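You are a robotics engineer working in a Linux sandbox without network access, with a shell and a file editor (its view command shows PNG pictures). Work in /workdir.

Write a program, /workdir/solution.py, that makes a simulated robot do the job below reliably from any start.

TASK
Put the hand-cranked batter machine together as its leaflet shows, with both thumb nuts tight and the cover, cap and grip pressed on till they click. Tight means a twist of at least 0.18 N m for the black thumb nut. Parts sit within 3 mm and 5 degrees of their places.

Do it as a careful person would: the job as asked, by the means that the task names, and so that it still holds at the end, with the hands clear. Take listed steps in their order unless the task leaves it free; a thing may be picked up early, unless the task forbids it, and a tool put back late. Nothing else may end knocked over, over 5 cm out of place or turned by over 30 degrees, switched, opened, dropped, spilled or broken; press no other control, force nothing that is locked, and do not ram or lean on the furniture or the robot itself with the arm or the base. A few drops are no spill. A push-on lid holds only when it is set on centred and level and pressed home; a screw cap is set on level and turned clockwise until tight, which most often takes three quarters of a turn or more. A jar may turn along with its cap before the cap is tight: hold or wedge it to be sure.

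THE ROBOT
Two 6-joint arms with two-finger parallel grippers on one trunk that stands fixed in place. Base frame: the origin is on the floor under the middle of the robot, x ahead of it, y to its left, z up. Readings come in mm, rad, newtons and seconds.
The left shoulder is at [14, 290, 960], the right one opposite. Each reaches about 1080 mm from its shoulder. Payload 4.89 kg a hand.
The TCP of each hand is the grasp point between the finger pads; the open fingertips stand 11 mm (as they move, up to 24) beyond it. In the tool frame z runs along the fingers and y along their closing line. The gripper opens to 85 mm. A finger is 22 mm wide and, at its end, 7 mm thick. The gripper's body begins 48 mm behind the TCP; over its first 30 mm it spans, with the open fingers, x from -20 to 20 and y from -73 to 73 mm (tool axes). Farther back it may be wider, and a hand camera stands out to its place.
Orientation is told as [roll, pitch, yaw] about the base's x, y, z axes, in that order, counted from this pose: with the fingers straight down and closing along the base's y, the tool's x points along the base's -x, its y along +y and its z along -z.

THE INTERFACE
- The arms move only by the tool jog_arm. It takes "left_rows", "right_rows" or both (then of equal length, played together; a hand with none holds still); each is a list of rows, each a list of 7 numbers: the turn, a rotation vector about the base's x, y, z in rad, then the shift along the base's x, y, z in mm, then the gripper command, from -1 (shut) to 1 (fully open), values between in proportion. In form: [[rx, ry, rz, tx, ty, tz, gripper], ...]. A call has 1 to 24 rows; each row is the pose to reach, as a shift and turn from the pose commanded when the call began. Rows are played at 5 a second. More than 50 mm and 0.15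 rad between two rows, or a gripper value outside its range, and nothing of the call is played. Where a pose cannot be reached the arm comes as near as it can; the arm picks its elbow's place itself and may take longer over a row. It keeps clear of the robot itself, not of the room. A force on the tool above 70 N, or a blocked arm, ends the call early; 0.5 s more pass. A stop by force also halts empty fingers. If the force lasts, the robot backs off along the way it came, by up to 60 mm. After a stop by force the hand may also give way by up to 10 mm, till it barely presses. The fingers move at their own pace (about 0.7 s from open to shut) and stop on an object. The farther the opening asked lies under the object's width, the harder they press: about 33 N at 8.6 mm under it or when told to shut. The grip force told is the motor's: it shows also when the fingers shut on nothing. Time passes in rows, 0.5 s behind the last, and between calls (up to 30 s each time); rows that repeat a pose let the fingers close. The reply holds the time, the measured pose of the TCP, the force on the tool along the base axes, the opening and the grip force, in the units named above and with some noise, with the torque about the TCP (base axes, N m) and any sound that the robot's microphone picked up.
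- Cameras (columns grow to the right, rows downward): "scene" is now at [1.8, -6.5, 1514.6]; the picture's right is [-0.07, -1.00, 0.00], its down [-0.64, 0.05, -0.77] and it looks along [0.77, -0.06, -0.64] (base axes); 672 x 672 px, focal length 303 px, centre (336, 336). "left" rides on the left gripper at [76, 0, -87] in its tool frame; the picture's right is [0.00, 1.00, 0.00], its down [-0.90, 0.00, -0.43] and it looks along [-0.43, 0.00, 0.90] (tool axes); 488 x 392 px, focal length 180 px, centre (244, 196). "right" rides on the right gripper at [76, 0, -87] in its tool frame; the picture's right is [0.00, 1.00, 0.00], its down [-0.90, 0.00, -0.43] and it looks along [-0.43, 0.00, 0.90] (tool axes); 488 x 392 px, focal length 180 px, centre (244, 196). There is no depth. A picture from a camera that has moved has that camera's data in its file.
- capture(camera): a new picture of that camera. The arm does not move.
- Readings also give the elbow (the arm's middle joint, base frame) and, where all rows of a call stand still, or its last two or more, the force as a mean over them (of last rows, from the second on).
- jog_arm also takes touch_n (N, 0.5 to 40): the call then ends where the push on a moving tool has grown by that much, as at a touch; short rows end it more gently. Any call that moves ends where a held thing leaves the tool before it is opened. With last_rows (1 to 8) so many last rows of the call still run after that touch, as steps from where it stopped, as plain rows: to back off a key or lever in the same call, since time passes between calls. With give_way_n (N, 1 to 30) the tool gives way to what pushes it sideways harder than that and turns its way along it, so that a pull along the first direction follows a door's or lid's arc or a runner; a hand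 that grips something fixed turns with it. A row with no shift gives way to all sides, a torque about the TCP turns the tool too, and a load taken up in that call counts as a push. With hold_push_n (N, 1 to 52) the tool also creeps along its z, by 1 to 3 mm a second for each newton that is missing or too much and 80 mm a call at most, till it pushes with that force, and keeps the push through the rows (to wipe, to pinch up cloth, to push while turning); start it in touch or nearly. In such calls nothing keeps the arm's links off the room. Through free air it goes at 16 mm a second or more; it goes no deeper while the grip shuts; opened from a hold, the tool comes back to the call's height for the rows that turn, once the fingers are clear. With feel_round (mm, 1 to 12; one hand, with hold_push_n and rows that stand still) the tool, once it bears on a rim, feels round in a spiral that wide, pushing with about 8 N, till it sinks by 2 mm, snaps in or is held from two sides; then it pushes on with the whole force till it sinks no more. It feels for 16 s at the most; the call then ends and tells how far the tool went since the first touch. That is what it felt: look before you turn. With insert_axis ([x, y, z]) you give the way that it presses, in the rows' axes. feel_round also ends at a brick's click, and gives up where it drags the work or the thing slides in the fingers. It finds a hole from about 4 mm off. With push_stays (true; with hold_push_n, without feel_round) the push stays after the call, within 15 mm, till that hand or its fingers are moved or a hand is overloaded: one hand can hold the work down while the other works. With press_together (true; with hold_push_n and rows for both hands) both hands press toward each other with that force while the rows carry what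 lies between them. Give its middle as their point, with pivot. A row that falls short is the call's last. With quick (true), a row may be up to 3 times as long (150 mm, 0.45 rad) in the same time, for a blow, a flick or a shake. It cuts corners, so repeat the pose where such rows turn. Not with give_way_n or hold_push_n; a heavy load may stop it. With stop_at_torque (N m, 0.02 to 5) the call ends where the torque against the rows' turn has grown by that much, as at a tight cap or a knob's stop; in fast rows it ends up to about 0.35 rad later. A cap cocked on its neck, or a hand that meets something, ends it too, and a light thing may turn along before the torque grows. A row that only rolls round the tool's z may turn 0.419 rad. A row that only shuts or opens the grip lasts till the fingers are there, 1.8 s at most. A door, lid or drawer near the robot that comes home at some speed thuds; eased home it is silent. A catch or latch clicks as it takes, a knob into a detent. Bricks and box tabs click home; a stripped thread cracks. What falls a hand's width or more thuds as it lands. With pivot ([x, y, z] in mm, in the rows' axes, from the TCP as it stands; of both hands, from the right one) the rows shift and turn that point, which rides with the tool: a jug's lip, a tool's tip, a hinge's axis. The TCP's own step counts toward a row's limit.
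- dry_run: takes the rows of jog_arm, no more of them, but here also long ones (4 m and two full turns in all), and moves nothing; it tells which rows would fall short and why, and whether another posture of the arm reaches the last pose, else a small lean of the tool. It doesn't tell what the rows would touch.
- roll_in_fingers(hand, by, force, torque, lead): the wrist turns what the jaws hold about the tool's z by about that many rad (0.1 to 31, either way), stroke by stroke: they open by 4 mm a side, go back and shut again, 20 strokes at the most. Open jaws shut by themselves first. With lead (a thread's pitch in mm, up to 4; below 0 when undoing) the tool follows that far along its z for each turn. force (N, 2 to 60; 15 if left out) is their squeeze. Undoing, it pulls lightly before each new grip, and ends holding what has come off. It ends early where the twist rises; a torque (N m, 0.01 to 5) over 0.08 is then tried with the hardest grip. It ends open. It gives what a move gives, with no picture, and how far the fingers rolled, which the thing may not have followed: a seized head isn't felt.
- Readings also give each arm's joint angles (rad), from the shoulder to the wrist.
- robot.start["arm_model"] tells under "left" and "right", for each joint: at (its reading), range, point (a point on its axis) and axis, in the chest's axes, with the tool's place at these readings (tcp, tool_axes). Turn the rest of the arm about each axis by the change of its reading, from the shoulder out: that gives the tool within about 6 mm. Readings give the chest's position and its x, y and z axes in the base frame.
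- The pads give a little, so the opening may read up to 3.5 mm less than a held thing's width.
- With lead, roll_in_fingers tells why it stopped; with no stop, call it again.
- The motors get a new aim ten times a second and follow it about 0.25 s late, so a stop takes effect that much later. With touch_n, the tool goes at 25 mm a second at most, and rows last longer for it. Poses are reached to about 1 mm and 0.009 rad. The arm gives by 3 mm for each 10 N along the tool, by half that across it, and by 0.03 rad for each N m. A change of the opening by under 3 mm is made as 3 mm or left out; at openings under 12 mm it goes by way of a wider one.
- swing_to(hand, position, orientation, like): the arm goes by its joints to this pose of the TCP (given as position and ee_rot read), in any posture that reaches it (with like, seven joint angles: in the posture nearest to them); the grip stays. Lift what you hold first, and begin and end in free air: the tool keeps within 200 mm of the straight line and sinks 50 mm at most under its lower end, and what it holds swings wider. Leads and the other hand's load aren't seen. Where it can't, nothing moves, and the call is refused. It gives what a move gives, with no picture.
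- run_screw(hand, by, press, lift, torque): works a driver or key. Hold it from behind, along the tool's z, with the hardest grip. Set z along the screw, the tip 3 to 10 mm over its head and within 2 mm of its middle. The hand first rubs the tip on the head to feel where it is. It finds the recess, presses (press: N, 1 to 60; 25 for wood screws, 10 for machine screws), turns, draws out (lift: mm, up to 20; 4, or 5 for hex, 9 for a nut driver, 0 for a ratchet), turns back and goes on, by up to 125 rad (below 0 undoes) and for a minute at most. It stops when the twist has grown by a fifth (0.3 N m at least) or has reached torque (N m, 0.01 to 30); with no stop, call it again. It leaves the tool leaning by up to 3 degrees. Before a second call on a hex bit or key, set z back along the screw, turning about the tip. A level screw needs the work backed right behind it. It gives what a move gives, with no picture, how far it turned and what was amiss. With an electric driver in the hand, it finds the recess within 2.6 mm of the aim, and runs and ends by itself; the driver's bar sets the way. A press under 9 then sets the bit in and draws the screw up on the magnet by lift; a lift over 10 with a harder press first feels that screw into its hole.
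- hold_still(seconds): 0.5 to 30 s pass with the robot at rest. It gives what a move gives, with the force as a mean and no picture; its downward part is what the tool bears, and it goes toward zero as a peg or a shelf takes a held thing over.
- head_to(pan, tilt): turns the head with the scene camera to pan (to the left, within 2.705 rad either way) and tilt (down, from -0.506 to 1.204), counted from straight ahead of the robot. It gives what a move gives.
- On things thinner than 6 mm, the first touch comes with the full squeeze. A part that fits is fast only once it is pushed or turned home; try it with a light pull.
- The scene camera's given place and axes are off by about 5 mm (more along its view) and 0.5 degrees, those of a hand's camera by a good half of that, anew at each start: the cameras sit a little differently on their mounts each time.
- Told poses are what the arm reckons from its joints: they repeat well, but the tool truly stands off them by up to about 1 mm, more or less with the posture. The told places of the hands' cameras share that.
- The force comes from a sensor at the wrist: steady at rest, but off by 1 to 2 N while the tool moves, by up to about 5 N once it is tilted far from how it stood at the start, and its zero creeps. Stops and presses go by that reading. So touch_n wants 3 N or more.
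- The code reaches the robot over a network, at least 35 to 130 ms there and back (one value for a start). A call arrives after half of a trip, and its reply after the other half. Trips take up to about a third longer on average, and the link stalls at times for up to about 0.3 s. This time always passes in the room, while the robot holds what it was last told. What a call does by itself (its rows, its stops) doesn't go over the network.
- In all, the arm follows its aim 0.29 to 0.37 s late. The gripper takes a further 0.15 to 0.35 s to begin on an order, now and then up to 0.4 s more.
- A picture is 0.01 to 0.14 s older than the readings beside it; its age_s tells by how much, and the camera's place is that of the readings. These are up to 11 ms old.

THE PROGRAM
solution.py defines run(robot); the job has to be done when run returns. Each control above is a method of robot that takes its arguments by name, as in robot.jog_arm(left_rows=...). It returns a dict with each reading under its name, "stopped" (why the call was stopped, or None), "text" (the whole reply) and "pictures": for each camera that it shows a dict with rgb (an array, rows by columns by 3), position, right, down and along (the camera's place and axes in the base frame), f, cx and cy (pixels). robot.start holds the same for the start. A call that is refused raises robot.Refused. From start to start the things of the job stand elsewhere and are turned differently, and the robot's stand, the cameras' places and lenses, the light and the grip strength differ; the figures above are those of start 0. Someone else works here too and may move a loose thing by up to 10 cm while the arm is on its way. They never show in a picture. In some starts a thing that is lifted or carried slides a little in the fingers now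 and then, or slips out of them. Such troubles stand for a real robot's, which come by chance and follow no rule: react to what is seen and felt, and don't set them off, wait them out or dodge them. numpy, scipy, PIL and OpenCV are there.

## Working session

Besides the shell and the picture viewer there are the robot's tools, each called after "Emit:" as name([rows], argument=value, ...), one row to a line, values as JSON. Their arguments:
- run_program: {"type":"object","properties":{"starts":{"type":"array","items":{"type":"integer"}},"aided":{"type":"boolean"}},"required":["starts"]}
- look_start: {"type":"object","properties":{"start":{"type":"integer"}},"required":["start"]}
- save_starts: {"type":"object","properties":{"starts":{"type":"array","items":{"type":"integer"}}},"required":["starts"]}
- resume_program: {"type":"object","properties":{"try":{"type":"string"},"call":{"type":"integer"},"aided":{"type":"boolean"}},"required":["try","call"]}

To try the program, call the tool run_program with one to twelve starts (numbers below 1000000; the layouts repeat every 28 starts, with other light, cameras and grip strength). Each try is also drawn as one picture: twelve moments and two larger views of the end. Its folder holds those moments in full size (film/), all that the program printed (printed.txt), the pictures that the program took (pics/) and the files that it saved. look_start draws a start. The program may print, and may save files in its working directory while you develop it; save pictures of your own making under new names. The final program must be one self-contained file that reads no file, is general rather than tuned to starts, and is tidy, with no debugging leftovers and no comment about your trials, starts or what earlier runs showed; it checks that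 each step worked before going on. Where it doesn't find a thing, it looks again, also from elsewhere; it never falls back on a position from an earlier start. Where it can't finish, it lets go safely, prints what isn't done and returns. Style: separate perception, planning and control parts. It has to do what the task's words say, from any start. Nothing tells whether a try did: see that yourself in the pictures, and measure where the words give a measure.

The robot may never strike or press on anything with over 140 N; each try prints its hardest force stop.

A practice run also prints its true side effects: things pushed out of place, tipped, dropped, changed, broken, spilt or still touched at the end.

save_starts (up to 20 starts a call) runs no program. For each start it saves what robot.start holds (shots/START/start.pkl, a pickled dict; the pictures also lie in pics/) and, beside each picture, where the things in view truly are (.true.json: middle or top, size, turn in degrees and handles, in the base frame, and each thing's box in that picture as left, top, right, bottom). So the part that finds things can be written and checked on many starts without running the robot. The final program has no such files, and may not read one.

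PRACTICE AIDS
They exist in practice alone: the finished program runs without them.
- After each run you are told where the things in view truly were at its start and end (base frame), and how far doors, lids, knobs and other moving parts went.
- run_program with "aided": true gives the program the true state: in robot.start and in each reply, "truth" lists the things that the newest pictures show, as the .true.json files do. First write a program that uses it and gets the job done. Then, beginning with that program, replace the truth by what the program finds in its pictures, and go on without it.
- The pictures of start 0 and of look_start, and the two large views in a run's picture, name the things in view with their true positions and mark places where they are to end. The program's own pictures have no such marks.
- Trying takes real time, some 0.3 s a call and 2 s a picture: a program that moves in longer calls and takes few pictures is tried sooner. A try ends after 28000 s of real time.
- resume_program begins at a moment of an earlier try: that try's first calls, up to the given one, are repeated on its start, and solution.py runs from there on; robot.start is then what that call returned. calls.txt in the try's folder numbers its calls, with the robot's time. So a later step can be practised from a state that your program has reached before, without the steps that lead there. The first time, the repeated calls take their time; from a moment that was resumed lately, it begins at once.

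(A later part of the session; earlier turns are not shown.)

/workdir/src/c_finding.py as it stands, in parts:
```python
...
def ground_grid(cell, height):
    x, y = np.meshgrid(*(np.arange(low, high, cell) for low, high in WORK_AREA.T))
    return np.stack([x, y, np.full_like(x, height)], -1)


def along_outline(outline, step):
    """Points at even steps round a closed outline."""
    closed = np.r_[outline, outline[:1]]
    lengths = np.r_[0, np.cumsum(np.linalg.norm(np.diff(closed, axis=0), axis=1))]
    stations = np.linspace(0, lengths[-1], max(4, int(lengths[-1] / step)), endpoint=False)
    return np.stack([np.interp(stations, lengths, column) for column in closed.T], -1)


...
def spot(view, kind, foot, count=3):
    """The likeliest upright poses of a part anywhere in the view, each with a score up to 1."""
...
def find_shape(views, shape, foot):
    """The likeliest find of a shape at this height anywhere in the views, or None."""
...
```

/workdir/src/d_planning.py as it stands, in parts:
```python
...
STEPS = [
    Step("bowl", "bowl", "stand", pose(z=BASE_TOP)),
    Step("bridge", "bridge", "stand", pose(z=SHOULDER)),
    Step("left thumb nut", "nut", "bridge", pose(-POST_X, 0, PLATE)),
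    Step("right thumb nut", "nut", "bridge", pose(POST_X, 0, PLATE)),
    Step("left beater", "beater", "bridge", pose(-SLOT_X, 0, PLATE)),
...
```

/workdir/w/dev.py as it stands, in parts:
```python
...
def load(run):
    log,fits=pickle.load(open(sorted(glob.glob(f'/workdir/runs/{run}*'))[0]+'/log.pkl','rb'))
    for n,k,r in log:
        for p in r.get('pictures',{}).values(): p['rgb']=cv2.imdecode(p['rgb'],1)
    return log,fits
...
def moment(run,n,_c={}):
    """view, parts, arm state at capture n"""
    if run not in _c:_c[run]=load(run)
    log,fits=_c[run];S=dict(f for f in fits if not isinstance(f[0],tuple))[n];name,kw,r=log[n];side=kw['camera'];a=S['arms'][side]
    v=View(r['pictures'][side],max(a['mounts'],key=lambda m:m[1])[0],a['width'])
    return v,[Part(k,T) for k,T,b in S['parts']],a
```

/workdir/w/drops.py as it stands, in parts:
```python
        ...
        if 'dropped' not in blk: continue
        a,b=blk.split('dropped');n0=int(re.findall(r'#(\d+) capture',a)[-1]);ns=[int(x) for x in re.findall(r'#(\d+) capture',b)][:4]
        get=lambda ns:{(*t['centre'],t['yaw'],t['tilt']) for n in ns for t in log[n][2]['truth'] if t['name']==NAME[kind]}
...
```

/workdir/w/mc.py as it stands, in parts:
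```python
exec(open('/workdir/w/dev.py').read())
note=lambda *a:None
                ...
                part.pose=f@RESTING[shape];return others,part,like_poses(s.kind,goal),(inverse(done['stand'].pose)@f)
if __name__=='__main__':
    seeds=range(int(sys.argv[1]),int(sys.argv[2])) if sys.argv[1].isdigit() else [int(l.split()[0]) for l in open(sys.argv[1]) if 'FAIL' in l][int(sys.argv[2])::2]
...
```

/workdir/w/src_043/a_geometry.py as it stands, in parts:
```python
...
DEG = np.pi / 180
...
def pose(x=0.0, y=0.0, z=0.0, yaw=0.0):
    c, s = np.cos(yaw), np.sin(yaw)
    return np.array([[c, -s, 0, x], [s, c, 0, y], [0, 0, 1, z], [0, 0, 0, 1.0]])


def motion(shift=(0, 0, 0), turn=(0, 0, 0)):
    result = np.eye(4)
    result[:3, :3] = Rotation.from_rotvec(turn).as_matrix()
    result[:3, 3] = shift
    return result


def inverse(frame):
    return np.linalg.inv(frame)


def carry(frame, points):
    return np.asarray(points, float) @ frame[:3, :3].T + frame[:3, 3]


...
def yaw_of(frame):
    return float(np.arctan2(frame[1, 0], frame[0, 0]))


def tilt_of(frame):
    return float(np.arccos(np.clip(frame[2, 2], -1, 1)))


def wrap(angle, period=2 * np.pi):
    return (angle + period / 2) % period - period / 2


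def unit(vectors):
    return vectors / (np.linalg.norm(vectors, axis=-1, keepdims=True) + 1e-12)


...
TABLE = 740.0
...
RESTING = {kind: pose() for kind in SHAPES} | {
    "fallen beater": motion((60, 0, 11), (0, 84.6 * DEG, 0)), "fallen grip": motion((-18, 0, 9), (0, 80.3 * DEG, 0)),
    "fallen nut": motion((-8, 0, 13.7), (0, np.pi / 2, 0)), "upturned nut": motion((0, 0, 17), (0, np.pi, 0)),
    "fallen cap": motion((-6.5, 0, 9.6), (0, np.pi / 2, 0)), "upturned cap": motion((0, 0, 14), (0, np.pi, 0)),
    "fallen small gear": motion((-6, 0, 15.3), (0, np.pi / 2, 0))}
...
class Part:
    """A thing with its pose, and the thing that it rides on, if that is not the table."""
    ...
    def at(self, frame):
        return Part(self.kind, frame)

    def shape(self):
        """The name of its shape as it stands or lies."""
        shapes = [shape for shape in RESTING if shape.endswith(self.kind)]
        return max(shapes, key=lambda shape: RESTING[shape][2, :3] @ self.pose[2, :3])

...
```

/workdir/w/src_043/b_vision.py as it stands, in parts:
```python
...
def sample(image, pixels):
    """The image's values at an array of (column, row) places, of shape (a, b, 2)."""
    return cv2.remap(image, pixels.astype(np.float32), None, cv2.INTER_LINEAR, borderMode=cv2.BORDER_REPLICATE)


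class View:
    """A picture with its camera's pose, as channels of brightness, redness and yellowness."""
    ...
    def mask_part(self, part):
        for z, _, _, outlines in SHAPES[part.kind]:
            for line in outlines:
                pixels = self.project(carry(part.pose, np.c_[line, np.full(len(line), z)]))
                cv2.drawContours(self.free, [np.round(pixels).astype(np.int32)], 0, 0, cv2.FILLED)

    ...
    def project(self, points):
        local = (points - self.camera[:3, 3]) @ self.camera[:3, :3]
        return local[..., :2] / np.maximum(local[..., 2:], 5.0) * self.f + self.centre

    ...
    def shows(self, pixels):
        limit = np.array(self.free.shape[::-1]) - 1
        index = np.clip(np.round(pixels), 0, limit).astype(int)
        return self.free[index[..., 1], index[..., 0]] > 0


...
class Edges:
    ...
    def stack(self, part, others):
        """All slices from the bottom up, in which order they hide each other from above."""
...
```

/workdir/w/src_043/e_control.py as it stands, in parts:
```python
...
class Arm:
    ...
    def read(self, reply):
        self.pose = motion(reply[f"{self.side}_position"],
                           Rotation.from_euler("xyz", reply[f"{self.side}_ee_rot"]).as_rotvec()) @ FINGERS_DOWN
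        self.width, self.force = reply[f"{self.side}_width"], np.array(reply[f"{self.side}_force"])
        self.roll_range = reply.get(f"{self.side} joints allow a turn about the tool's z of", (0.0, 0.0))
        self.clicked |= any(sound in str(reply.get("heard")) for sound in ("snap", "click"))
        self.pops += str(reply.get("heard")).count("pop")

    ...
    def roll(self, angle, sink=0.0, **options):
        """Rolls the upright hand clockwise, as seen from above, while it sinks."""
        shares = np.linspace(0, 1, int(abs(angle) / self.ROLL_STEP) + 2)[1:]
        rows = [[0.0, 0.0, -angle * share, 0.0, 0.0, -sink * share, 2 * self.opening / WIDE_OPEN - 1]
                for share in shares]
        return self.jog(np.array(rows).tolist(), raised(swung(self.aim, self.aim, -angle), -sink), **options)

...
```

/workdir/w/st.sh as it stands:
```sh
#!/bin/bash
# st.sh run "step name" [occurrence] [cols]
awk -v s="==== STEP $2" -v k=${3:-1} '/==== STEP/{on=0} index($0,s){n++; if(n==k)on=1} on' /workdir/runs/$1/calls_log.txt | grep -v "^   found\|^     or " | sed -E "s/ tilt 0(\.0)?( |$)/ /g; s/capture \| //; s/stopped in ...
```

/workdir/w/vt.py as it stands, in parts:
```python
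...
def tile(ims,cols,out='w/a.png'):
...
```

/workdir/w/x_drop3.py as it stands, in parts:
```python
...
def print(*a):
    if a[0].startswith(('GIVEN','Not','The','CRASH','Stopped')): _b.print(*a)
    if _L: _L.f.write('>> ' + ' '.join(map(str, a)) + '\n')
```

```bash
cd /workdir && cat > w/sq.sh <<'EOF'
#!/bin/bash
# sq.sh run step first last
for k in $(seq $3 $4); do bash /workdir/w/st.sh $1 "$2" $k 260 | grep -E 'recognise|plan|sight|>>|TRUE|gripped|bore' | grep -v 'sight bridge\|sight holder' | sed -E 's/([0-9]{2,})\.[0-9]( |$|\x27)/\1\2/g; s/ yaw / y/g; s/ tilt / t/g; s/nominal.*//; s/^#([0-9]+) /#\1\t/' | awk -F'\t' '/TRUE/{if($2==t)next;t=$2}{print}' | cut -c1-${5:-150}; done
EOF
bash w/sq.sh 044_start300 cap 2 4; echo; bash w/sq.sh 044_start309 cap 3 4
```

```text
 recognise cap 957 -88 740 y-0.0 -> ('cap', '956 -90 740 y0.0 t0.0')
 plan cap ('right', 33) 953 -92 770 y30 t20 room 6 cost 11 set 765 -42 944 y19 t20
 sight cap 957 -89 740 y30 q 1.00 moved 1.1
 bore 0.19
>> cap: it stands on its head
 plan upturned cap ('right', 43) 955 -90 769 y15 t12 room 8 cost 5.9 set 817 -230 769 y-0.0 t12
 sight cap 955 -90 754 y15 t180 q 0.98 moved 2.7
#558	TRUE 957,-89 z740 y-100 t180
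 gripped cap 954 -91 754 y14 t179 q 0.85 
 plan upturned cap ('right', 43) 820 -230 767 y0.0 room 25 cost -2.1 set 820 -230 767 y0.0 
 sight cap 820 -229 754 y-180 t180 q 0.95 moved 0.9
#571	TRUE 823,-229 z740 y-115 t180
 gripped cap 819 -229 754 y179 t179 q 0.88 
 plan upturned cap ('right', 43) 820 -230 767 y0.0 room 25 cost -2.2 set 820 -230 767 y0.0 
#580	TRUE 823,-230 z740 y-115 t180
 sight cap 820 -230 754 y-180 t180 q 0.95 moved 1.2
#584	TRUE 823,-230 z740 y-114 t180
 gripped cap 820 -231 754 y-179 t179 q 0.93 
 plan upturned cap ('right', 43) 820 -230 767 y0.0 room 25 cost -2.2 set 820 -230 767 y0.0 
#593	TRUE 822,-229 z740 y-115 t180
 sight cap 820 -230 754 y180 t180 q 0.97 moved 0.1
#597	TRUE 822,-230 z740 y-114 t180
 gripped cap 819 -230 754 y179 t179 q 0.91 
>> cap: no hand can bring it to its seat
#606	TRUE 823,-229 z740 y-114 t180
 recognise cap 821 -228 740 y-0.0 -> ('cap', '822 -230 740 y0.0 t0.0')
 plan cap ('right', 43) 822 -230 767 y0.0 room 22 cost -0.9 set 769 -41 942 y34 
 sight cap 822 -230 740 y0.0 q 0.98 moved 0.5
 bore 0.25
>> cap: it stands on its head

 plan upturned cap ('right', 43) 870 -98 769 y135 t12 room 3 cost 12 set 802 -230 769 y15 t12
#645	TRUE 870,-98 z740 y115 t180
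 sight cap 870 -98 754 y-45 t180 q 0.96 moved 3.1
#649	TRUE 870,-98 z740 y116 t180
 gripped cap 870 -98 754 y-45 t180 q 0.96 
 plan upturned cap ('right', 43) 793 -241 766 y-135 t52 room 27 cost 12 set 805 -248 765 y90 t38
#658	TRUE 805,-230 z740 y-4 t180
 sight cap 805 -229 754 y45 t180 q 1.00 moved 1.0
 gripped cap 805 -229 754 y44 t179 q 0.93 
 plan fallen cap ('right', 43) 805 -230 767 y90 room 22 cost -0.3 set 805 -230 767 y90 
#672	TRUE 807,-229 z736 y-180 t90
 sight cap 806 -236 749 y110 t90 q 1.00 moved 2.0
 gripped cap 807 -236 749 y96 t89 q 0.97 
 plan fallen cap ('right', 43) 805 -230 767 y90 room 22 cost -0.6 set 805 -230 767 y90 
#685	TRUE 800,-229 z736 y175 t90
 sight cap 800 -235 749 y85 t90 q 0.99 moved 4.8
 plan fallen cap ('right', 43) 800 -229 767 y88 room 24 cost -0.8 set 805 -230 767 y90 
 sight cap 799 -235 749 y88 t90 q 0.96 moved 0.9
 plan fallen cap ('right', 43) 800 -229 767 y80 room 20 cost -0.5 set 805 -230 767 y90 
 sight cap 799 -235 749 y82 t90 q 0.95 moved 0.3
#693	TRUE 800,-229 z736 y172 t90
 gripped cap 799 -235 749 y105 t89 q 1.00 
>> cap: no hand can bring it to its seat
#702	TRUE 812,-230 z737 y178 t90
 recognise fallen cap 811 -225 749 y100 t90 -> ('fallen cap', '812 -223 749 y100 t90')
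 plan fallen cap ('right', 43) 812 -230 767 y90 room 18 cost 0.6 set 805 -230 767 y-0.0 
 sight cap 812 -225 749 y85 t90 q 0.96 moved 1.7
#721	TRUE 812,-230 z738 y178 t90
 gripped cap 813 -226 749 y-170 t90 q 0.78 
 plan fallen cap ('right', 43) 794 -230 768 y-0.0 t38 room 16 cost 6.5 set 791 -243 757 y-135 t52
#730	TRUE 808,-230 z737 y97 t90
 sight cap 811 -229 749 y-156 t90 q 1.00 moved 0.7
 plan fallen cap ('right', 43) 794 -231 768 y6.6 t38 room 20 cost 5.6 set 791 -243 757 y-135 t52
 sight cap 811 -229 749 y-158 t90 q 1.00 moved 0.5
#736	TRUE 808,-229 z737 y96 t90
 gripped cap 811 -229 749 y-29 t90 q 0.99 
>> cap: the hand can't set it in as it is held
```

```bash
cd /workdir && cat > w/v44.py <<'EOF'
exec(open('/workdir/w/dev.py').read())
import re
def block(run,step,k):
    return [b for b in open(f'/workdir/runs/{run}/calls_log.txt').read().split('==== STEP ') if b.startswith(step)][k-1]
def caps(run,step,k): return [int(x) for x in re.findall(r'#(\d+) capture',block(run,step,k))]
def crop(v,p,half=110,size=250):
    c=v.project(np.array(p,float));h=half*v.f/np.linalg.norm(p-v.camera[:3,3]);s=size/2/h
    return cv2.warpAffine((np.clip(v.rgb*.65,0,1)**.8*255).astype('u1'),np.array([[s,0,size/2-c[0]*s],[0,s,size/2-c[1]*s]]),(size,size),flags=cv2.INTER_CUBIC)
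if __name__=='__main__':
    rows=[]
    for run,step,p in eval(sys.argv[1]):
        run=sys.argv[2]+'_start%d'%run;ns=caps(run,step,2)
        row=[crop(moment(run,n)[0],np.array(p)) for n in (ns[0],ns[1],ns[2],ns[min(4,len(ns)-1)],ns[-1])];moment.__defaults__[0].clear()
        cv2.putText(row[0],run[9:],(2,14),0,.5,(255,255,0));rows.append(np.hstack(row))
    cv2.imwrite('/workdir/w/v44.png',np.vstack(rows)[...,::-1])
EOF
python w/v44.py "[(300,'left beater',(904,-374,850)),(309,'left beater',(895,-354,850)),(303,'left beater',(928,-262,750)),(304,'right beater',(913,-199,748)),(305,'right beater',(842,-299,748)),(308,'left beater',(839,-166,748))]" 044; bash w/sq.sh 044_start305 "right beater" 2 2;  bash w/sq.sh 044_start304 "right beater" 2 2; bash w/sq.sh 044_start304 "left beater" 2 3; bash w/st.sh 044_start305 "right beater" 2 | tail -6
```

```text
#299	TRUE 754,26 z782 y-94 | TRUE 854,-292 z731 y-133 t85
 recognise fallen beater 877 -265 751 y47 t84 -> ('fallen beater', '795 -355 751 y-131 t84')
 plan fallen beater ('right', 31) 862 -281 767 y47 room 14 cost 2.2 set 820 -222 767 y90 
 sight beater 876 -265 751 y47 t84 q 0.70 moved 0.8
>> right beater: the fingers didn't close on it as they should
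#388	TRUE 775,-15 z782 y-93 | TRUE 909,-186 z731 y-85 t85
 plan beater ('right', 34) 887 -413 876 y-2.3 t10 room 122 cost 0.3 set 772 -96 906 y-0.3 t10
 sight beater 893 -415 844 y-92 q 0.20 moved 4.1
>> right beater: it isn't where it was
#237	TRUE 860,-231 z738 y-130 t96 | TRUE 890,-414 z752 y-92 
 plan beater ('right', 34) 890 -333 876 y-2.2 t10 room 43 cost 0.5 set 773 -15 906 y-0.3 t10
 sight beater 887 -331 844 y-92 q 0.21 moved 5.7
>> left beater: it isn't where it was
#253	TRUE 860,-231 z738 y-130 t96 | TRUE 890,-414 z752 y-92 
 recognise fallen beater 881 -207 751 y55 t84 -> ('fallen beater', '879 -209 751 y49 t84')
 plan fallen beater ('right', 34) 893 -193 767 y-130 room 17 cost 1.4 set 694 -230 767 y-0.0 
 sight beater 869 -222 751 y48 t84 q 0.49 moved 16
 plan fallen beater ('right', 34) 883 -206 767 y-131 room 20 cost -0.4 set 694 -230 767 y-0.0 
 sight beater 877 -210 751 y49 t84 q 0.51 moved 14
 plan fallen beater ('right', 34) 891 -194 767 y-130 room 20 cost -0.0 set 694 -230 767 y-0.0 
 sight beater 869 -222 751 y49 t84 q 0.52 moved 14
 plan fallen beater ('right', 34) 883 -206 767 y-131 room 20 cost -0.4 set 694 -230 767 y-0.0 
 sight beater 870 -218 751 y50 t84 q 0.53 moved 3.9
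>> left beater: the fingers didn't close on it as they should
#316 r1 p 862,-281.9,802.4 r 0.833 F -0.6,-0.4,-0.4 Tz0.01 w30.4 
#317 r8 touch_=8.0 p 862,-281.6,767.9 r 0.833 F -0.3,-0.2,-0.5 Tz0.01 w30.4 
#318 r1 p 862,-281.5,767.9 r 0.833 F -0.1,-0.2,-0.3 Tz0.01 w12.4 
#319 r1 p 862,-281.5,767.9 r 0.833 F 0.3,-0.1,-0.3 Tz0.01 w30.8 
#320 r4 p 861.7,-281.7,812.4 r 0.833 F -0.1,-0.2,-1 Tz-0.02 w30.8 
>> right beater: the fingers didn't close on it as they should
```

View /workdir/w/v44.png

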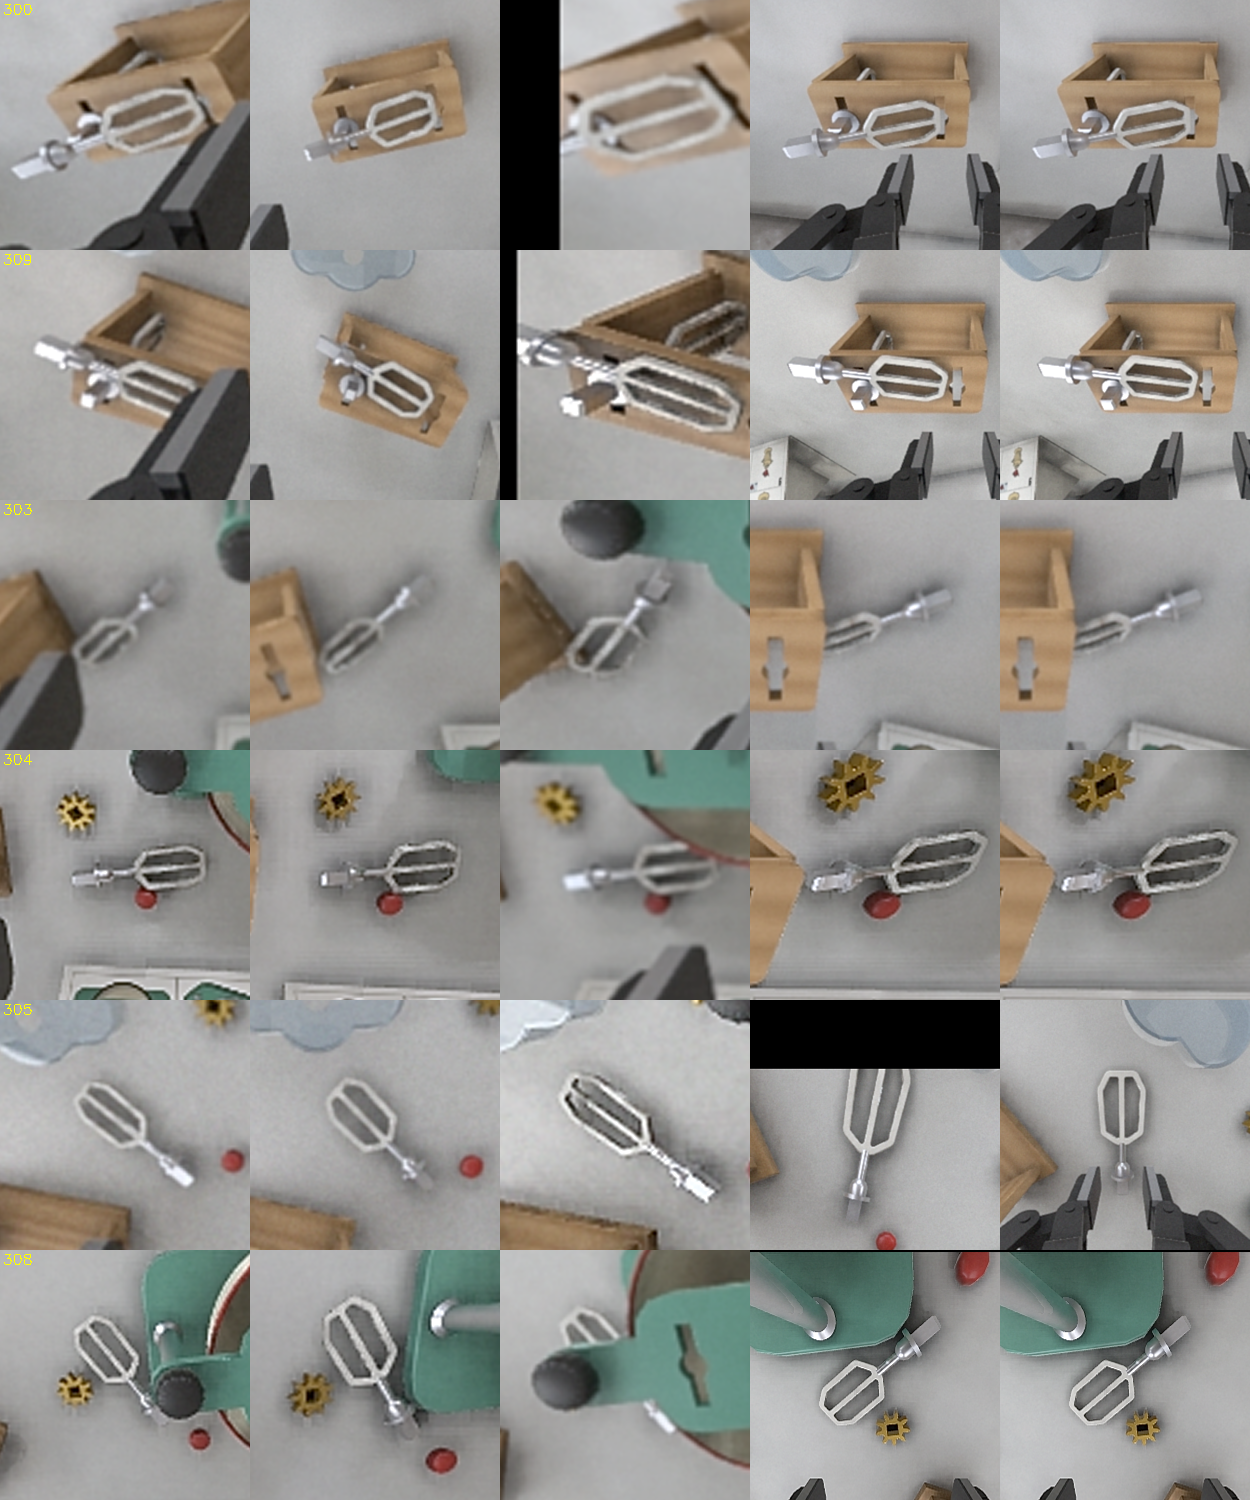

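```bash
cd /workdir && cat > w/cases44.py <<'EOF'
__name__='x';exec(open('/workdir/w/v44.py').read())
NAME={v:k for k,v in KINDS.items()};cases=[]
for d in sorted(glob.glob('runs/'+sys.argv[1]+'_*')):
    run=d[5:];log,fits=pickle.load(open(d+'/log.pkl','rb'));F=dict(f for f in fits if not isinstance(f[0],tuple))
    B=open(d+'/calls_log.txt').read().split('==== STEP ')[1:]
    for a,b in zip(B,B[1:]):
        name=a.split('\n')[0];kind=[s.kind for s in STEPS if s.name==name][0]
        if not('TEST DROP' in a or 'slipped' in a) or not b.startswith(name): continue
        ns=[int(x) for x in re.findall(r'#(\d+) capture',b)]
        T=[t for n in ns[:5] for t in log[n][2]['truth'] if t['name']==NAME[kind]]
        if kind=='beater':T=[t for t in T if t['tilt']>20]
        if T: t=T[0];cases.append(dict(run=run,name=name,kind=kind,true=(*t['centre'],t['yaw'],t['tilt']),n=ns[:4],state=F[ns[0]],pics=[(log[n][1]['camera'],log[n][2]['pictures'][log[n][1]['camera']]) for n in ns[:4]],truth=[t for n in ns[:4] for t in log[n][2]['truth']]))
pickle.dump(cases,open('w/drops%s.pkl'%sys.argv[1],'wb'));print(len(cases))
EOF
python w/cases44.py 044
cat > w/tb.py <<'EOF'
__name__='x';exec(open('/workdir/w/v44.py').read())
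note=lambda *a:None
C=[c for f in sorted(glob.glob('/workdir/w/drops*.pkl')) for c in pickle.load(open(f,'rb'))]
def setup(c,unmasked=()):
    S=c['state'];views=[]
    for sd,p in c['pics']:
        p=dict(p,rgb=cv2.imdecode(p['rgb'],1));views.append(View(p,max(S['arms'][sd]['mounts'],key=lambda m:m[1])[0],85))
    P=[Part(k,T) for k,T,b in S['parts']]
    for v in views:
        for p in P:
            if p.kind not in unmasked and (p.kind!='beater' or p.pose[2,3]<800): v.mask_part(p)
    return views,P
if sys.argv[1:2]==['old']:
  for c in [c for c in C if c['kind']=='beater']:
    views,P=setup(c);t=np.array(c['true'][:3])
    sp=[max([(round(s,2),round(wrap(yaw_of(f)-c['true'][3]*DEG-np.pi)/DEG)) for f,s in spot(v,'fallen beater',740,6) if np.linalg.norm((f[:3,3]-t)[:2])<45],default=None) for v in views]
    f=find_shape(views,'fallen beater',740)
    print(c['run'][9:],c['name'][0],'z%d t%d'%(t[2]-740,c['true'][4]),sp,f and ('%.2f %.2f off %.0f'%(f.score,f.support,np.linalg.norm((carry(f.shape.pose,(25.6,0,8))-t)[:2]))))
EOF
python w/tb.py old
```

```text
78
32 l z8 t85 [(0.34, -21), (0.27, 173), None, None] None
32 r z37 t126 [None, (0.3, 36), None, None] 0.19 0.44 off 28
33 l z8 t85 [(0.32, 0), (0.33, 0), None, None] 0.26 0.67 off 1
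33 r z8 t85 [(0.45, -2), (0.34, 175), (0.55, -2), None] 0.25 0.73 off 1
34 l z29 t75 [(0.3, -144), (0.27, -133), None, None] 0.22 0.26 off 49
34 r z26 t71 [(0.3, 53), (0.26, 53), None, None] 0.39 0.83 off 50
35 l z11 t90 [None, None, None, None] None
35 r z109 t87 [None, None, None, None] None
36 l z8 t85 [(0.3, 174), (0.4, 2), None, None] 0.30 0.46 off 53
36 r z11 t91 [(0.33, 3), (0.31, -174), (0.26, 3), None] 0.26 0.59 off 44
37 l z8 t85 [(0.38, -3), (0.46, 174), None, None] 0.31 0.76 off 2
37 r z109 t87 [None, None, None, None] 0.41 0.77 off 138
38 l z11 t91 [None, None, None, None] None
38 r z8 t85 [None, (0.25, -179), None, None] 0.21 0.66 off 73
39 l z8 t85 [None, (0.48, -178), (0.28, 5), None] 0.34 0.63 off 54
39 r z9 t83 [(0.47, -161), (0.63, 4), None, None] 0.42 0.77 off 2
40 l z124 t70 [None, None, None, None] None
41 l z8 t85 [(0.3, 3), (0.29, 158), None, None] 0.23 0.75 off 2
41 r z8 t85 [(0.25, 161), (0.3, -5), None, None] 0.31 0.46 off 119
300 l z124 t70 [None, None, None, None] 0.17 0.13 off 95
300 r z24 t67 [(0.41, 10), (0.55, -2), None, None] 0.46 0.47 off 5
301 l z8 t85 [(0.27, -165), None, (0.42, -4), None] 0.31 0.85 off 3
303 l z10 t89 [None, None, None, None] None
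304 l z15 t96 [(0.48, 1), (0.45, 1), None, None] 0.36 0.53 off 3
304 r z8 t85 [(0.41, -172), (0.44, 177), None, None] 0.32 0.77 off 1
305 r z8 t85 [(0.47, -7), (0.42, 4), (0.36, 4), (0.32, -18)] 0.35 0.73 off 1
306 l z8 t85 [(0.51, 175), (0.53, 175), (0.39, 175), (0.45, 175)] 0.40 0.76 off 1
306 r z112 t85 [None, None, None, None] None
308 l z8 t85 [(0.58, 2), (0.56, 2), None, None] 0.49 0.80 off 1
309 l z112 t85 [None, None, None, None] None
309 r z8 t85 [None, (0.31, 180), (0.46, 14), None] 0.23 0.78 off 1
```

```bash
cd /workdir && cat > w/t305.py <<'EOF'
__name__='x';exec(open('/workdir/w/v44.py').read())
ims=[]
for run,step,i,tr in (('044_start305','right beater',-1,(854,-292,-133)),('044_start308','left beater',4,(839,-166,-142))):
    v,P,a=moment(run,caps(run,step,2)[i])
    F=pose(tr[0],tr[1],740,(tr[2]+180)*DEG)@pose(-25.6)@RESTING['fallen beater']
    z,y=np.meshgrid(np.arange(-100,30,1/8),np.arange(-28,28,1/8))
    im=(np.clip(sample(v.rgb,v.project(carry(F,np.stack([0*z,y,z],-1))))*.6,0,1)*255).astype('u1')
    for k in range(-100,30,10): cv2.line(im,((k+100)*8,0),((k+100)*8,12),(255,0,0));cv2.putText(im,str(k),((k+100)*8,24),0,.4,(255,0,0))
    for zz in range(-100,30,10):
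        for yy in range(-20,21,10): cv2.circle(im,((zz+100)*8,(yy+28)*8),1,(255,0,0),-1)
    ims.append(im)
cv2.imwrite('/workdir/w/v305.png',np.vstack(ims)[...,::-1])
EOF
python w/t305.py; python w/v44.py "[(306,'crank',(701,31,760)),(309,'cover',(878,-314,762)),(307,'large gear',(750,-304,756))]" 044;  bash w/sq.sh 044_start306 crank 2 2;  bash w/sq.sh 044_start309 cover 2 2; bash w/sq.sh 044_start304 cap 2 2;  bash w/sq.sh 044_start303 "right thumb nut" 2 3; grep -h -A1 "found cover" runs/044_start309/calls_log.txt | tail -2
```

```text
#460	TRUE 701,31 z738 y-22 t84
 recognise crank 675 27 740 y-21 -> ('crank', '674 32 740 y-20 t0.0')
 plan crank ('left', 48) 670 33 768 y-5.9 t20 room 24 cost 5.3 set 784 -35 932 y-72 t20
 sight crank 681 30 740 y-22 q 0.34 moved 7.3
 plan crank ('left', 48) 676 30 768 y-7.5 t20 room 16 cost 4.8 set 784 -35 932 y-72 t20
 sight crank 685 28 740 y-23 q 0.27 moved 4.6
>> crank: it isn't where it was
#512	TRUE 878,-314 z738 y-104 t165
>> cover: no hand can get at it
#706	TRUE 851,-51 z740 y-74 
 recognise fallen cap 848 -50 749 y-58 t90 -> False
>> cap: no hand can get at it
#151	TRUE 729,-23 z740 y-75 | TRUE 830,51 z874 y-102 
 recognise nut 729 -23 740 y0.0 -> ('nut', '728 -23 740 y-0.0 t0.0')
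 plan nut ('right', 51.5) 724 -22 770 y165 t20 room 4 cost 16 set 806 -159 904 y-67 t20
 sight nut 728 -23 740 y165 q 0.00 moved 0.0
>> right thumb nut: it isn't where it was
#171	TRUE 729,-23 z740 y-75 | TRUE 830,51 z874 y-102 
 recognise nut 728 -23 740 y0.0 -> ('nut', '728 -23 740 y0.0 t0.0')
 plan nut ('right', 51.5) 724 -22 770 y165 t20 room 4 cost 16 set 807 -159 904 y-66 t20
 sight nut 728 -23 740 y165 q 0.00 moved 0.0
>> right thumb nut: it isn't where it was
   found cover | cover 878.3 -311.1 740.0 yaw -104.1 tilt 0.0 0.21 0.42 | cover 877.5 -315.6 756.0 yaw -100.4 tilt 0.0 0.20 0.56
   found propped 877.8 -316.5 760.9 yaw -101.6 tilt 4.7 0.55
```

View /workdir/w/v305.png

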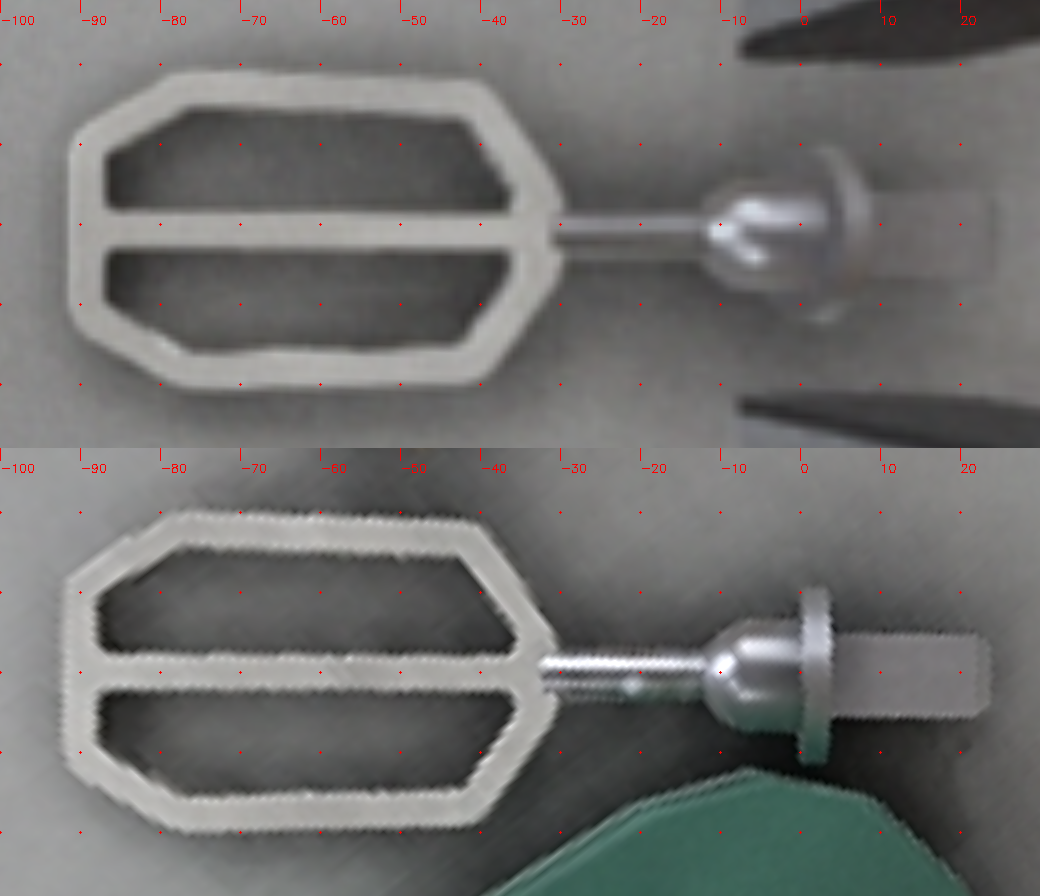

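View /workdir/w/v44.png

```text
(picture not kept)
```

```bash
cd /workdir && cat > w/beat.py <<'EOF'
def wire_probes():
    """Places on a beater's wires and shaft, and on both sides of them: three sets, in the beater's frame."""
    half = np.array([[10, -89.7], [17.7, -78.5], [16.3, -41.5], [2, -33]])
    loop = along_outline(np.r_[half, half[::-1] * [-1, 1]], 5)
    across = 4.5 * unit(np.roll(loop, 1, 0) - np.roll(loop, -1, 0))[:, ::-1] * [1, -1]
    heights = np.r_[-83:-38:6, -27:-12:4, 7:22:4]
    points = np.r_[loop, np.c_[0 * heights, heights]]
    across = np.r_[across, np.c_[np.interp(heights, (-38, 7), (4.5, 7.5)), 0 * heights]]
    return np.insert([points, points + across, points - across], 0, 0, axis=2)


WIRE_PROBES, BLADE_MIDDLE = wire_probes(), pose(z=-60)


def wire_scores(views, frames):
    """For each pose of a beater, how well the views show its wires brighter than what is beside them (up to 1)."""
    points = WIRE_PROBES.reshape(-1, 3) @ frames[:, :3, :3].transpose(0, 2, 1) + frames[:, None, :3, 3]
    total, count = 0.0, 20.0
    for view in views:
        pixels = view.project(points)
        wire, *sides = np.split(sample(view.rgb[..., 2], pixels), 3, axis=1)
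        shown = view.shows(pixels[:, :wire.shape[1]])
        total = total + (np.tanh((wire - np.maximum(*sides)) / 0.1).clip(-0.2) * shown).sum(1)
        count = count + shown.sum(1)
    return total / count


def fit_wires(views, frames):
    """Breeds the best of these poses of a fallen beater with ever smaller changes; gives a pose and its score."""
    random = np.random.default_rng(0)
    for size in np.geomspace(1, 0.12, 8):
        best = frames[np.argsort(wire_scores(views, frames))[-30:]]
        changes = scatter(random, 900, size * np.array([3, 1.5, 1.5, 0.04, 0.08, 0.12]))
        frames = np.r_[best, np.repeat(best, 30, axis=0) @ changes]
    scores = wire_scores(views, frames)
    return frames[scores.argmax()], float(scores.max())


def scatter(random, count, spread):
    draws = random.normal(size=(count, 6)) * spread
    changes = np.tile(np.eye(4), (count, 1, 1))
    changes[:, :3, :3], changes[:, :3, 3] = Rotation.from_rotvec(draws[:, 3:]).as_matrix(), draws[:, :3]
    return BLADE_MIDDLE @ changes @ inverse(BLADE_MIDDLE)


def spot_blade(view, height):
    grid = ground_grid(2.0, height)
    pixels = view.project(grid)
    blue = sample(view.rgb[..., 2], pixels)
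    ridges = np.tanh((blue - cv2.GaussianBlur(blue, None, 2)) / 0.06) * view.shows(pixels)
    level = [pose(yaw=yaw) @ motion(turn=(0, np.pi / 2, 0)) @ inverse(BLADE_MIDDLE) for yaw in np.arange(0, 360, 6) * DEG]
    scores = []
    for frame in level:
        kernel = np.zeros((87, 87), np.float32)
        cols, rows = np.round(carry(frame, WIRE_PROBES)[..., :2] / 2 + 43).astype(int).T
        np.add.at(kernel, (rows, cols), np.array([2, -1, -1]) / len(rows) / 4)
        scores.append(cv2.minMaxLoc(cv2.filter2D(ridges, -1, kernel))[1::2])
    k = max(range(60), key=scores.__getitem__)
    return scores[k][0], motion(grid[scores[k][1][::-1]]) @ level[k]


def find_beater(views):
    spots = sorted(((*spot_blade(view, TABLE + height), view) for view in views for height in (5, 28, 114)), key=lambda s: -s[0])
    fits = []
    for score, frame, view in spots[:4]:
        frames = frame @ scatter(np.random.default_rng(0), 4000, np.array([0, 1, 1.5, 0.06, 0.2, 0.2]))
        frames[:, :3, 3] += np.outer(np.linspace(-20, 20, 4000), unit((view.camera - frame @ BLADE_MIDDLE)[:3, 3]))
        fits.append(fit_wires(views, frames))
    note([(round(s[0],2),round(f[1],2)) for s,f in zip(spots,fits)])
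    return max(fits, key=lambda fit: fit[1])
EOF
cat > w/tb2.py <<'EOF'
exec(open('/workdir/w/tb.py').read());exec(open('/workdir/w/beat.py').read())
def note(*a): global N;N=a
def truepose(t):
    T=pose(*t[:3],(t[3]+180)*DEG)@motion(turn=(0,t[4]*DEG,0));return T@pose(z=34.5)
Bs=[c for c in C if c['kind']=='beater']
for c in Bs[int(sys.argv[1])::2]:
    views,P=setup(c,('holder',));T=truepose(c['true'])
    for o in Bs:
        if o['run']==c['run'] and o['n'][0]<c['n'][0] and o['run'][:3]=='023' or (o['run'],c['name'][0],o['name'][0])==('044_start300','r','l')and c['run']==o['run']:
            for v in views:v.mask_part(Part('beater',truepose(o['true'])))
    t=time.time();F,s=find_beater(views)
    print(c['run'][9:],c['name'][0],'z%d t%d'%(c['true'][2]-740,c['true'][4]),*N,'score %.2f'%s,'off',(carry(F,(0,0,-34.5))-c['true'][:3]).round(),'tilt %.0f roll %.0f axis err %.0f'%(tilt_of(F)/DEG,np.arcsin(F[2,1])/DEG,np.arccos(min(1,F[:3,2]@T[:3,2]))/DEG),'%.0fs'%(time.time()-t),flush=True)
EOF
python w/tb2.py 0 > w/o1.txt 2>&1 & python w/tb2.py 1 > w/o2.txt 2>&1; wait; cat w/o1.txt w/o2.txt | sort -n
```

```text
32 l z8 t85 [(0.73, 0.71), (0.7, 0.71), (0.62, 0.71), (0.56, 0.71)] score 0.71 off [ 0. -1.  0.] tilt 84 roll -4 axis err 169 5s
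32 r z37 t126 [(0.54, 0.33), (0.5, 0.27), (0.47, 0.23), (0.43, 0.21)] score 0.33 off [  0. -15.  11.] tilt 87 roll -18 axis err 140 5s
33 l z8 t85 [(0.78, 0.66), (0.78, 0.66), (0.65, 0.66), (0.6, 0.66)] score 0.66 off [1. 1. 1.] tilt 84 roll -1 axis err 2 4s
33 r z8 t85 [(0.85, 0.78), (0.75, 0.78), (0.72, 0.78), (0.68, 0.78)] score 0.78 off [ 0. -1.  2.] tilt 83 roll 7 axis err 168 5s
34 l z29 t75 [(0.43, 0.55), (0.37, 0.54), (0.36, 0.55), (0.33, 0.73)] score 0.73 off [-1.  1.  2.] tilt 74 roll -12 axis err 39 5s
34 r z26 t71 [(0.82, 0.79), (0.73, 0.79), (0.7, 0.79), (0.67, 0.79)] score 0.79 off [-50.  10. -17.] tilt 85 roll 4 axis err 115 5s
35 l z11 t90 [(0.39, 0.61), (0.37, 0.06), (0.37, 0.61), (0.35, 0.22)] score 0.61 off [ 2.  1. -1.] tilt 90 roll 21 axis err 88 5s
35 r z109 t87 [(0.85, 0.82), (0.7, 0.82), (0.45, 0.82), (0.38, 0.08)] score 0.82 off [ 1. -0.  1.] tilt 87 roll -4 axis err 2 4s
36 l z8 t85 [(0.7, 0.65), (0.69, 0.64), (0.68, 0.65), (0.62, 0.65)] score 0.65 off [ 1. -0. -2.] tilt 86 roll -3 axis err 171 4s
36 r z11 t91 [(0.68, 0.75), (0.68, 0.75), (0.68, 0.75), (0.67, 0.75)] score 0.75 off [ 0.  0. -0.] tilt 90 roll -4 axis err 179 4s
37 l z8 t85 [(0.78, 0.71), (0.74, 0.7), (0.72, 0.71), (0.64, 0.7)] score 0.71 off [ 1. -1. -0.] tilt 87 roll -2 axis err 2 4s
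37 r z109 t87 [(0.87, 0.83), (0.75, 0.83), (0.74, 0.83), (0.36, 0.09)] score 0.83 off [-1. -1.  3.] tilt 87 roll -0 axis err 0 4s
38 l z11 t91 [(0.71, 0.78), (0.68, 0.78), (0.65, 0.78), (0.65, 0.78)] score 0.78 off [-2.  1.  4.] tilt 90 roll -2 axis err 177 4s
38 r z8 t85 [(0.66, 0.74), (0.63, 0.74), (0.59, 0.74), (0.51, 0.74)] score 0.74 off [ 0. -1.  1.] tilt 84 roll 4 axis err 1 4s
39 l z8 t85 [(0.72, 0.71), (0.67, 0.71), (0.65, 0.71), (0.61, 0.71)] score 0.71 off [ 0. -0.  0.] tilt 85 roll -1 axis err 2 4s
39 r z9 t83 [(0.76, 0.76), (0.7, 0.76), (0.67, 0.76), (0.63, 0.76)] score 0.76 off [ 1. -2.  2.] tilt 82 roll 4 axis err 2 4s
40 l z124 t70 [(0.69, 0.73), (0.59, 0.73), (0.36, 0.33), (0.35, 0.07)] score 0.73 off [-0. -1.  1.] tilt 69 roll 6 axis err 139 4s
41 l z8 t85 [(0.75, 0.71), (0.73, 0.71), (0.7, 0.71), (0.68, 0.71)] score 0.71 off [-1. -2.  1.] tilt 88 roll -0 axis err 3 4s
41 r z8 t85 [(0.65, 0.71), (0.64, 0.71), (0.58, 0.71), (0.52, 0.7)] score 0.71 off [23. 66.  0.] tilt 85 roll 3 axis err 169 4s
300 l z124 t70 [(0.71, 0.77), (0.62, 0.75), (0.56, 0.77), (0.35, -0.01)] score 0.77 off [-2. -1.  3.] tilt 67 roll 1 axis err 137 4s
300 r z24 t67 [(0.64, 0.72), (0.57, 0.21), (0.49, 0.72), (0.4, 0.21)] score 0.72 off [-2. -1.  1.] tilt 68 roll 2 axis err 2 4s
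301 l z8 t85 [(0.71, 0.7), (0.71, 0.7), (0.62, 0.7), (0.61, 0.7)] score 0.70 off [-2.  0.  1.] tilt 86 roll 1 axis err 2 4s
303 l z10 t89 [(0.52, 0.57), (0.49, 0.57), (0.4, 0.57), (0.37, 0.57)] score 0.57 off [-2.  1.  2.] tilt 90 roll 19 axis err 94 4s
304 l z15 t96 [(0.62, 0.78), (0.59, 0.79), (0.58, 0.78), (0.52, 0.78)] score 0.79 off [ 2. -1. -1.] tilt 95 roll -4 axis err 2 4s
304 r z8 t85 [(0.8, 0.77), (0.73, 0.77), (0.64, 0.77), (0.55, 0.77)] score 0.77 off [ 1. -1.  0.] tilt 85 roll 4 axis err 170 4s
305 r z8 t85 [(0.81, 0.81), (0.8, 0.81), (0.8, 0.8), (0.74, 0.81)] score 0.81 off [-0.  1.  1.] tilt 83 roll -3 axis err 2 4s
306 l z8 t85 [(0.82, 0.8), (0.77, 0.8), (0.76, 0.8), (0.7, 0.8)] score 0.80 off [ 1.  1. -0.] tilt 87 roll 0 axis err 172 4s
306 r z112 t85 [(0.83, 0.84), (0.67, 0.84), (0.49, 0.84), (0.33, 0.06)] score 0.84 off [1. 3. 1.] tilt 85 roll -1 axis err 0 4s
308 l z8 t85 [(0.81, 0.79), (0.79, 0.79), (0.79, 0.79), (0.73, 0.79)] score 0.79 off [-1.  0.  4.] tilt 85 roll -1 axis err 1 4s
309 l z112 t85 [(0.79, 0.78), (0.61, 0.78), (0.49, 0.78), (0.33, 0.03)] score 0.78 off [-1.  0.  2.] tilt 83 roll 1 axis err 168 4s
309 r z8 t85 [(0.8, 0.73), (0.75, 0.73), (0.64, 0.73), (0.63, 0.73)] score 0.73 off [1. 0. 0.] tilt 85 roll 2 axis err 170 4s
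```

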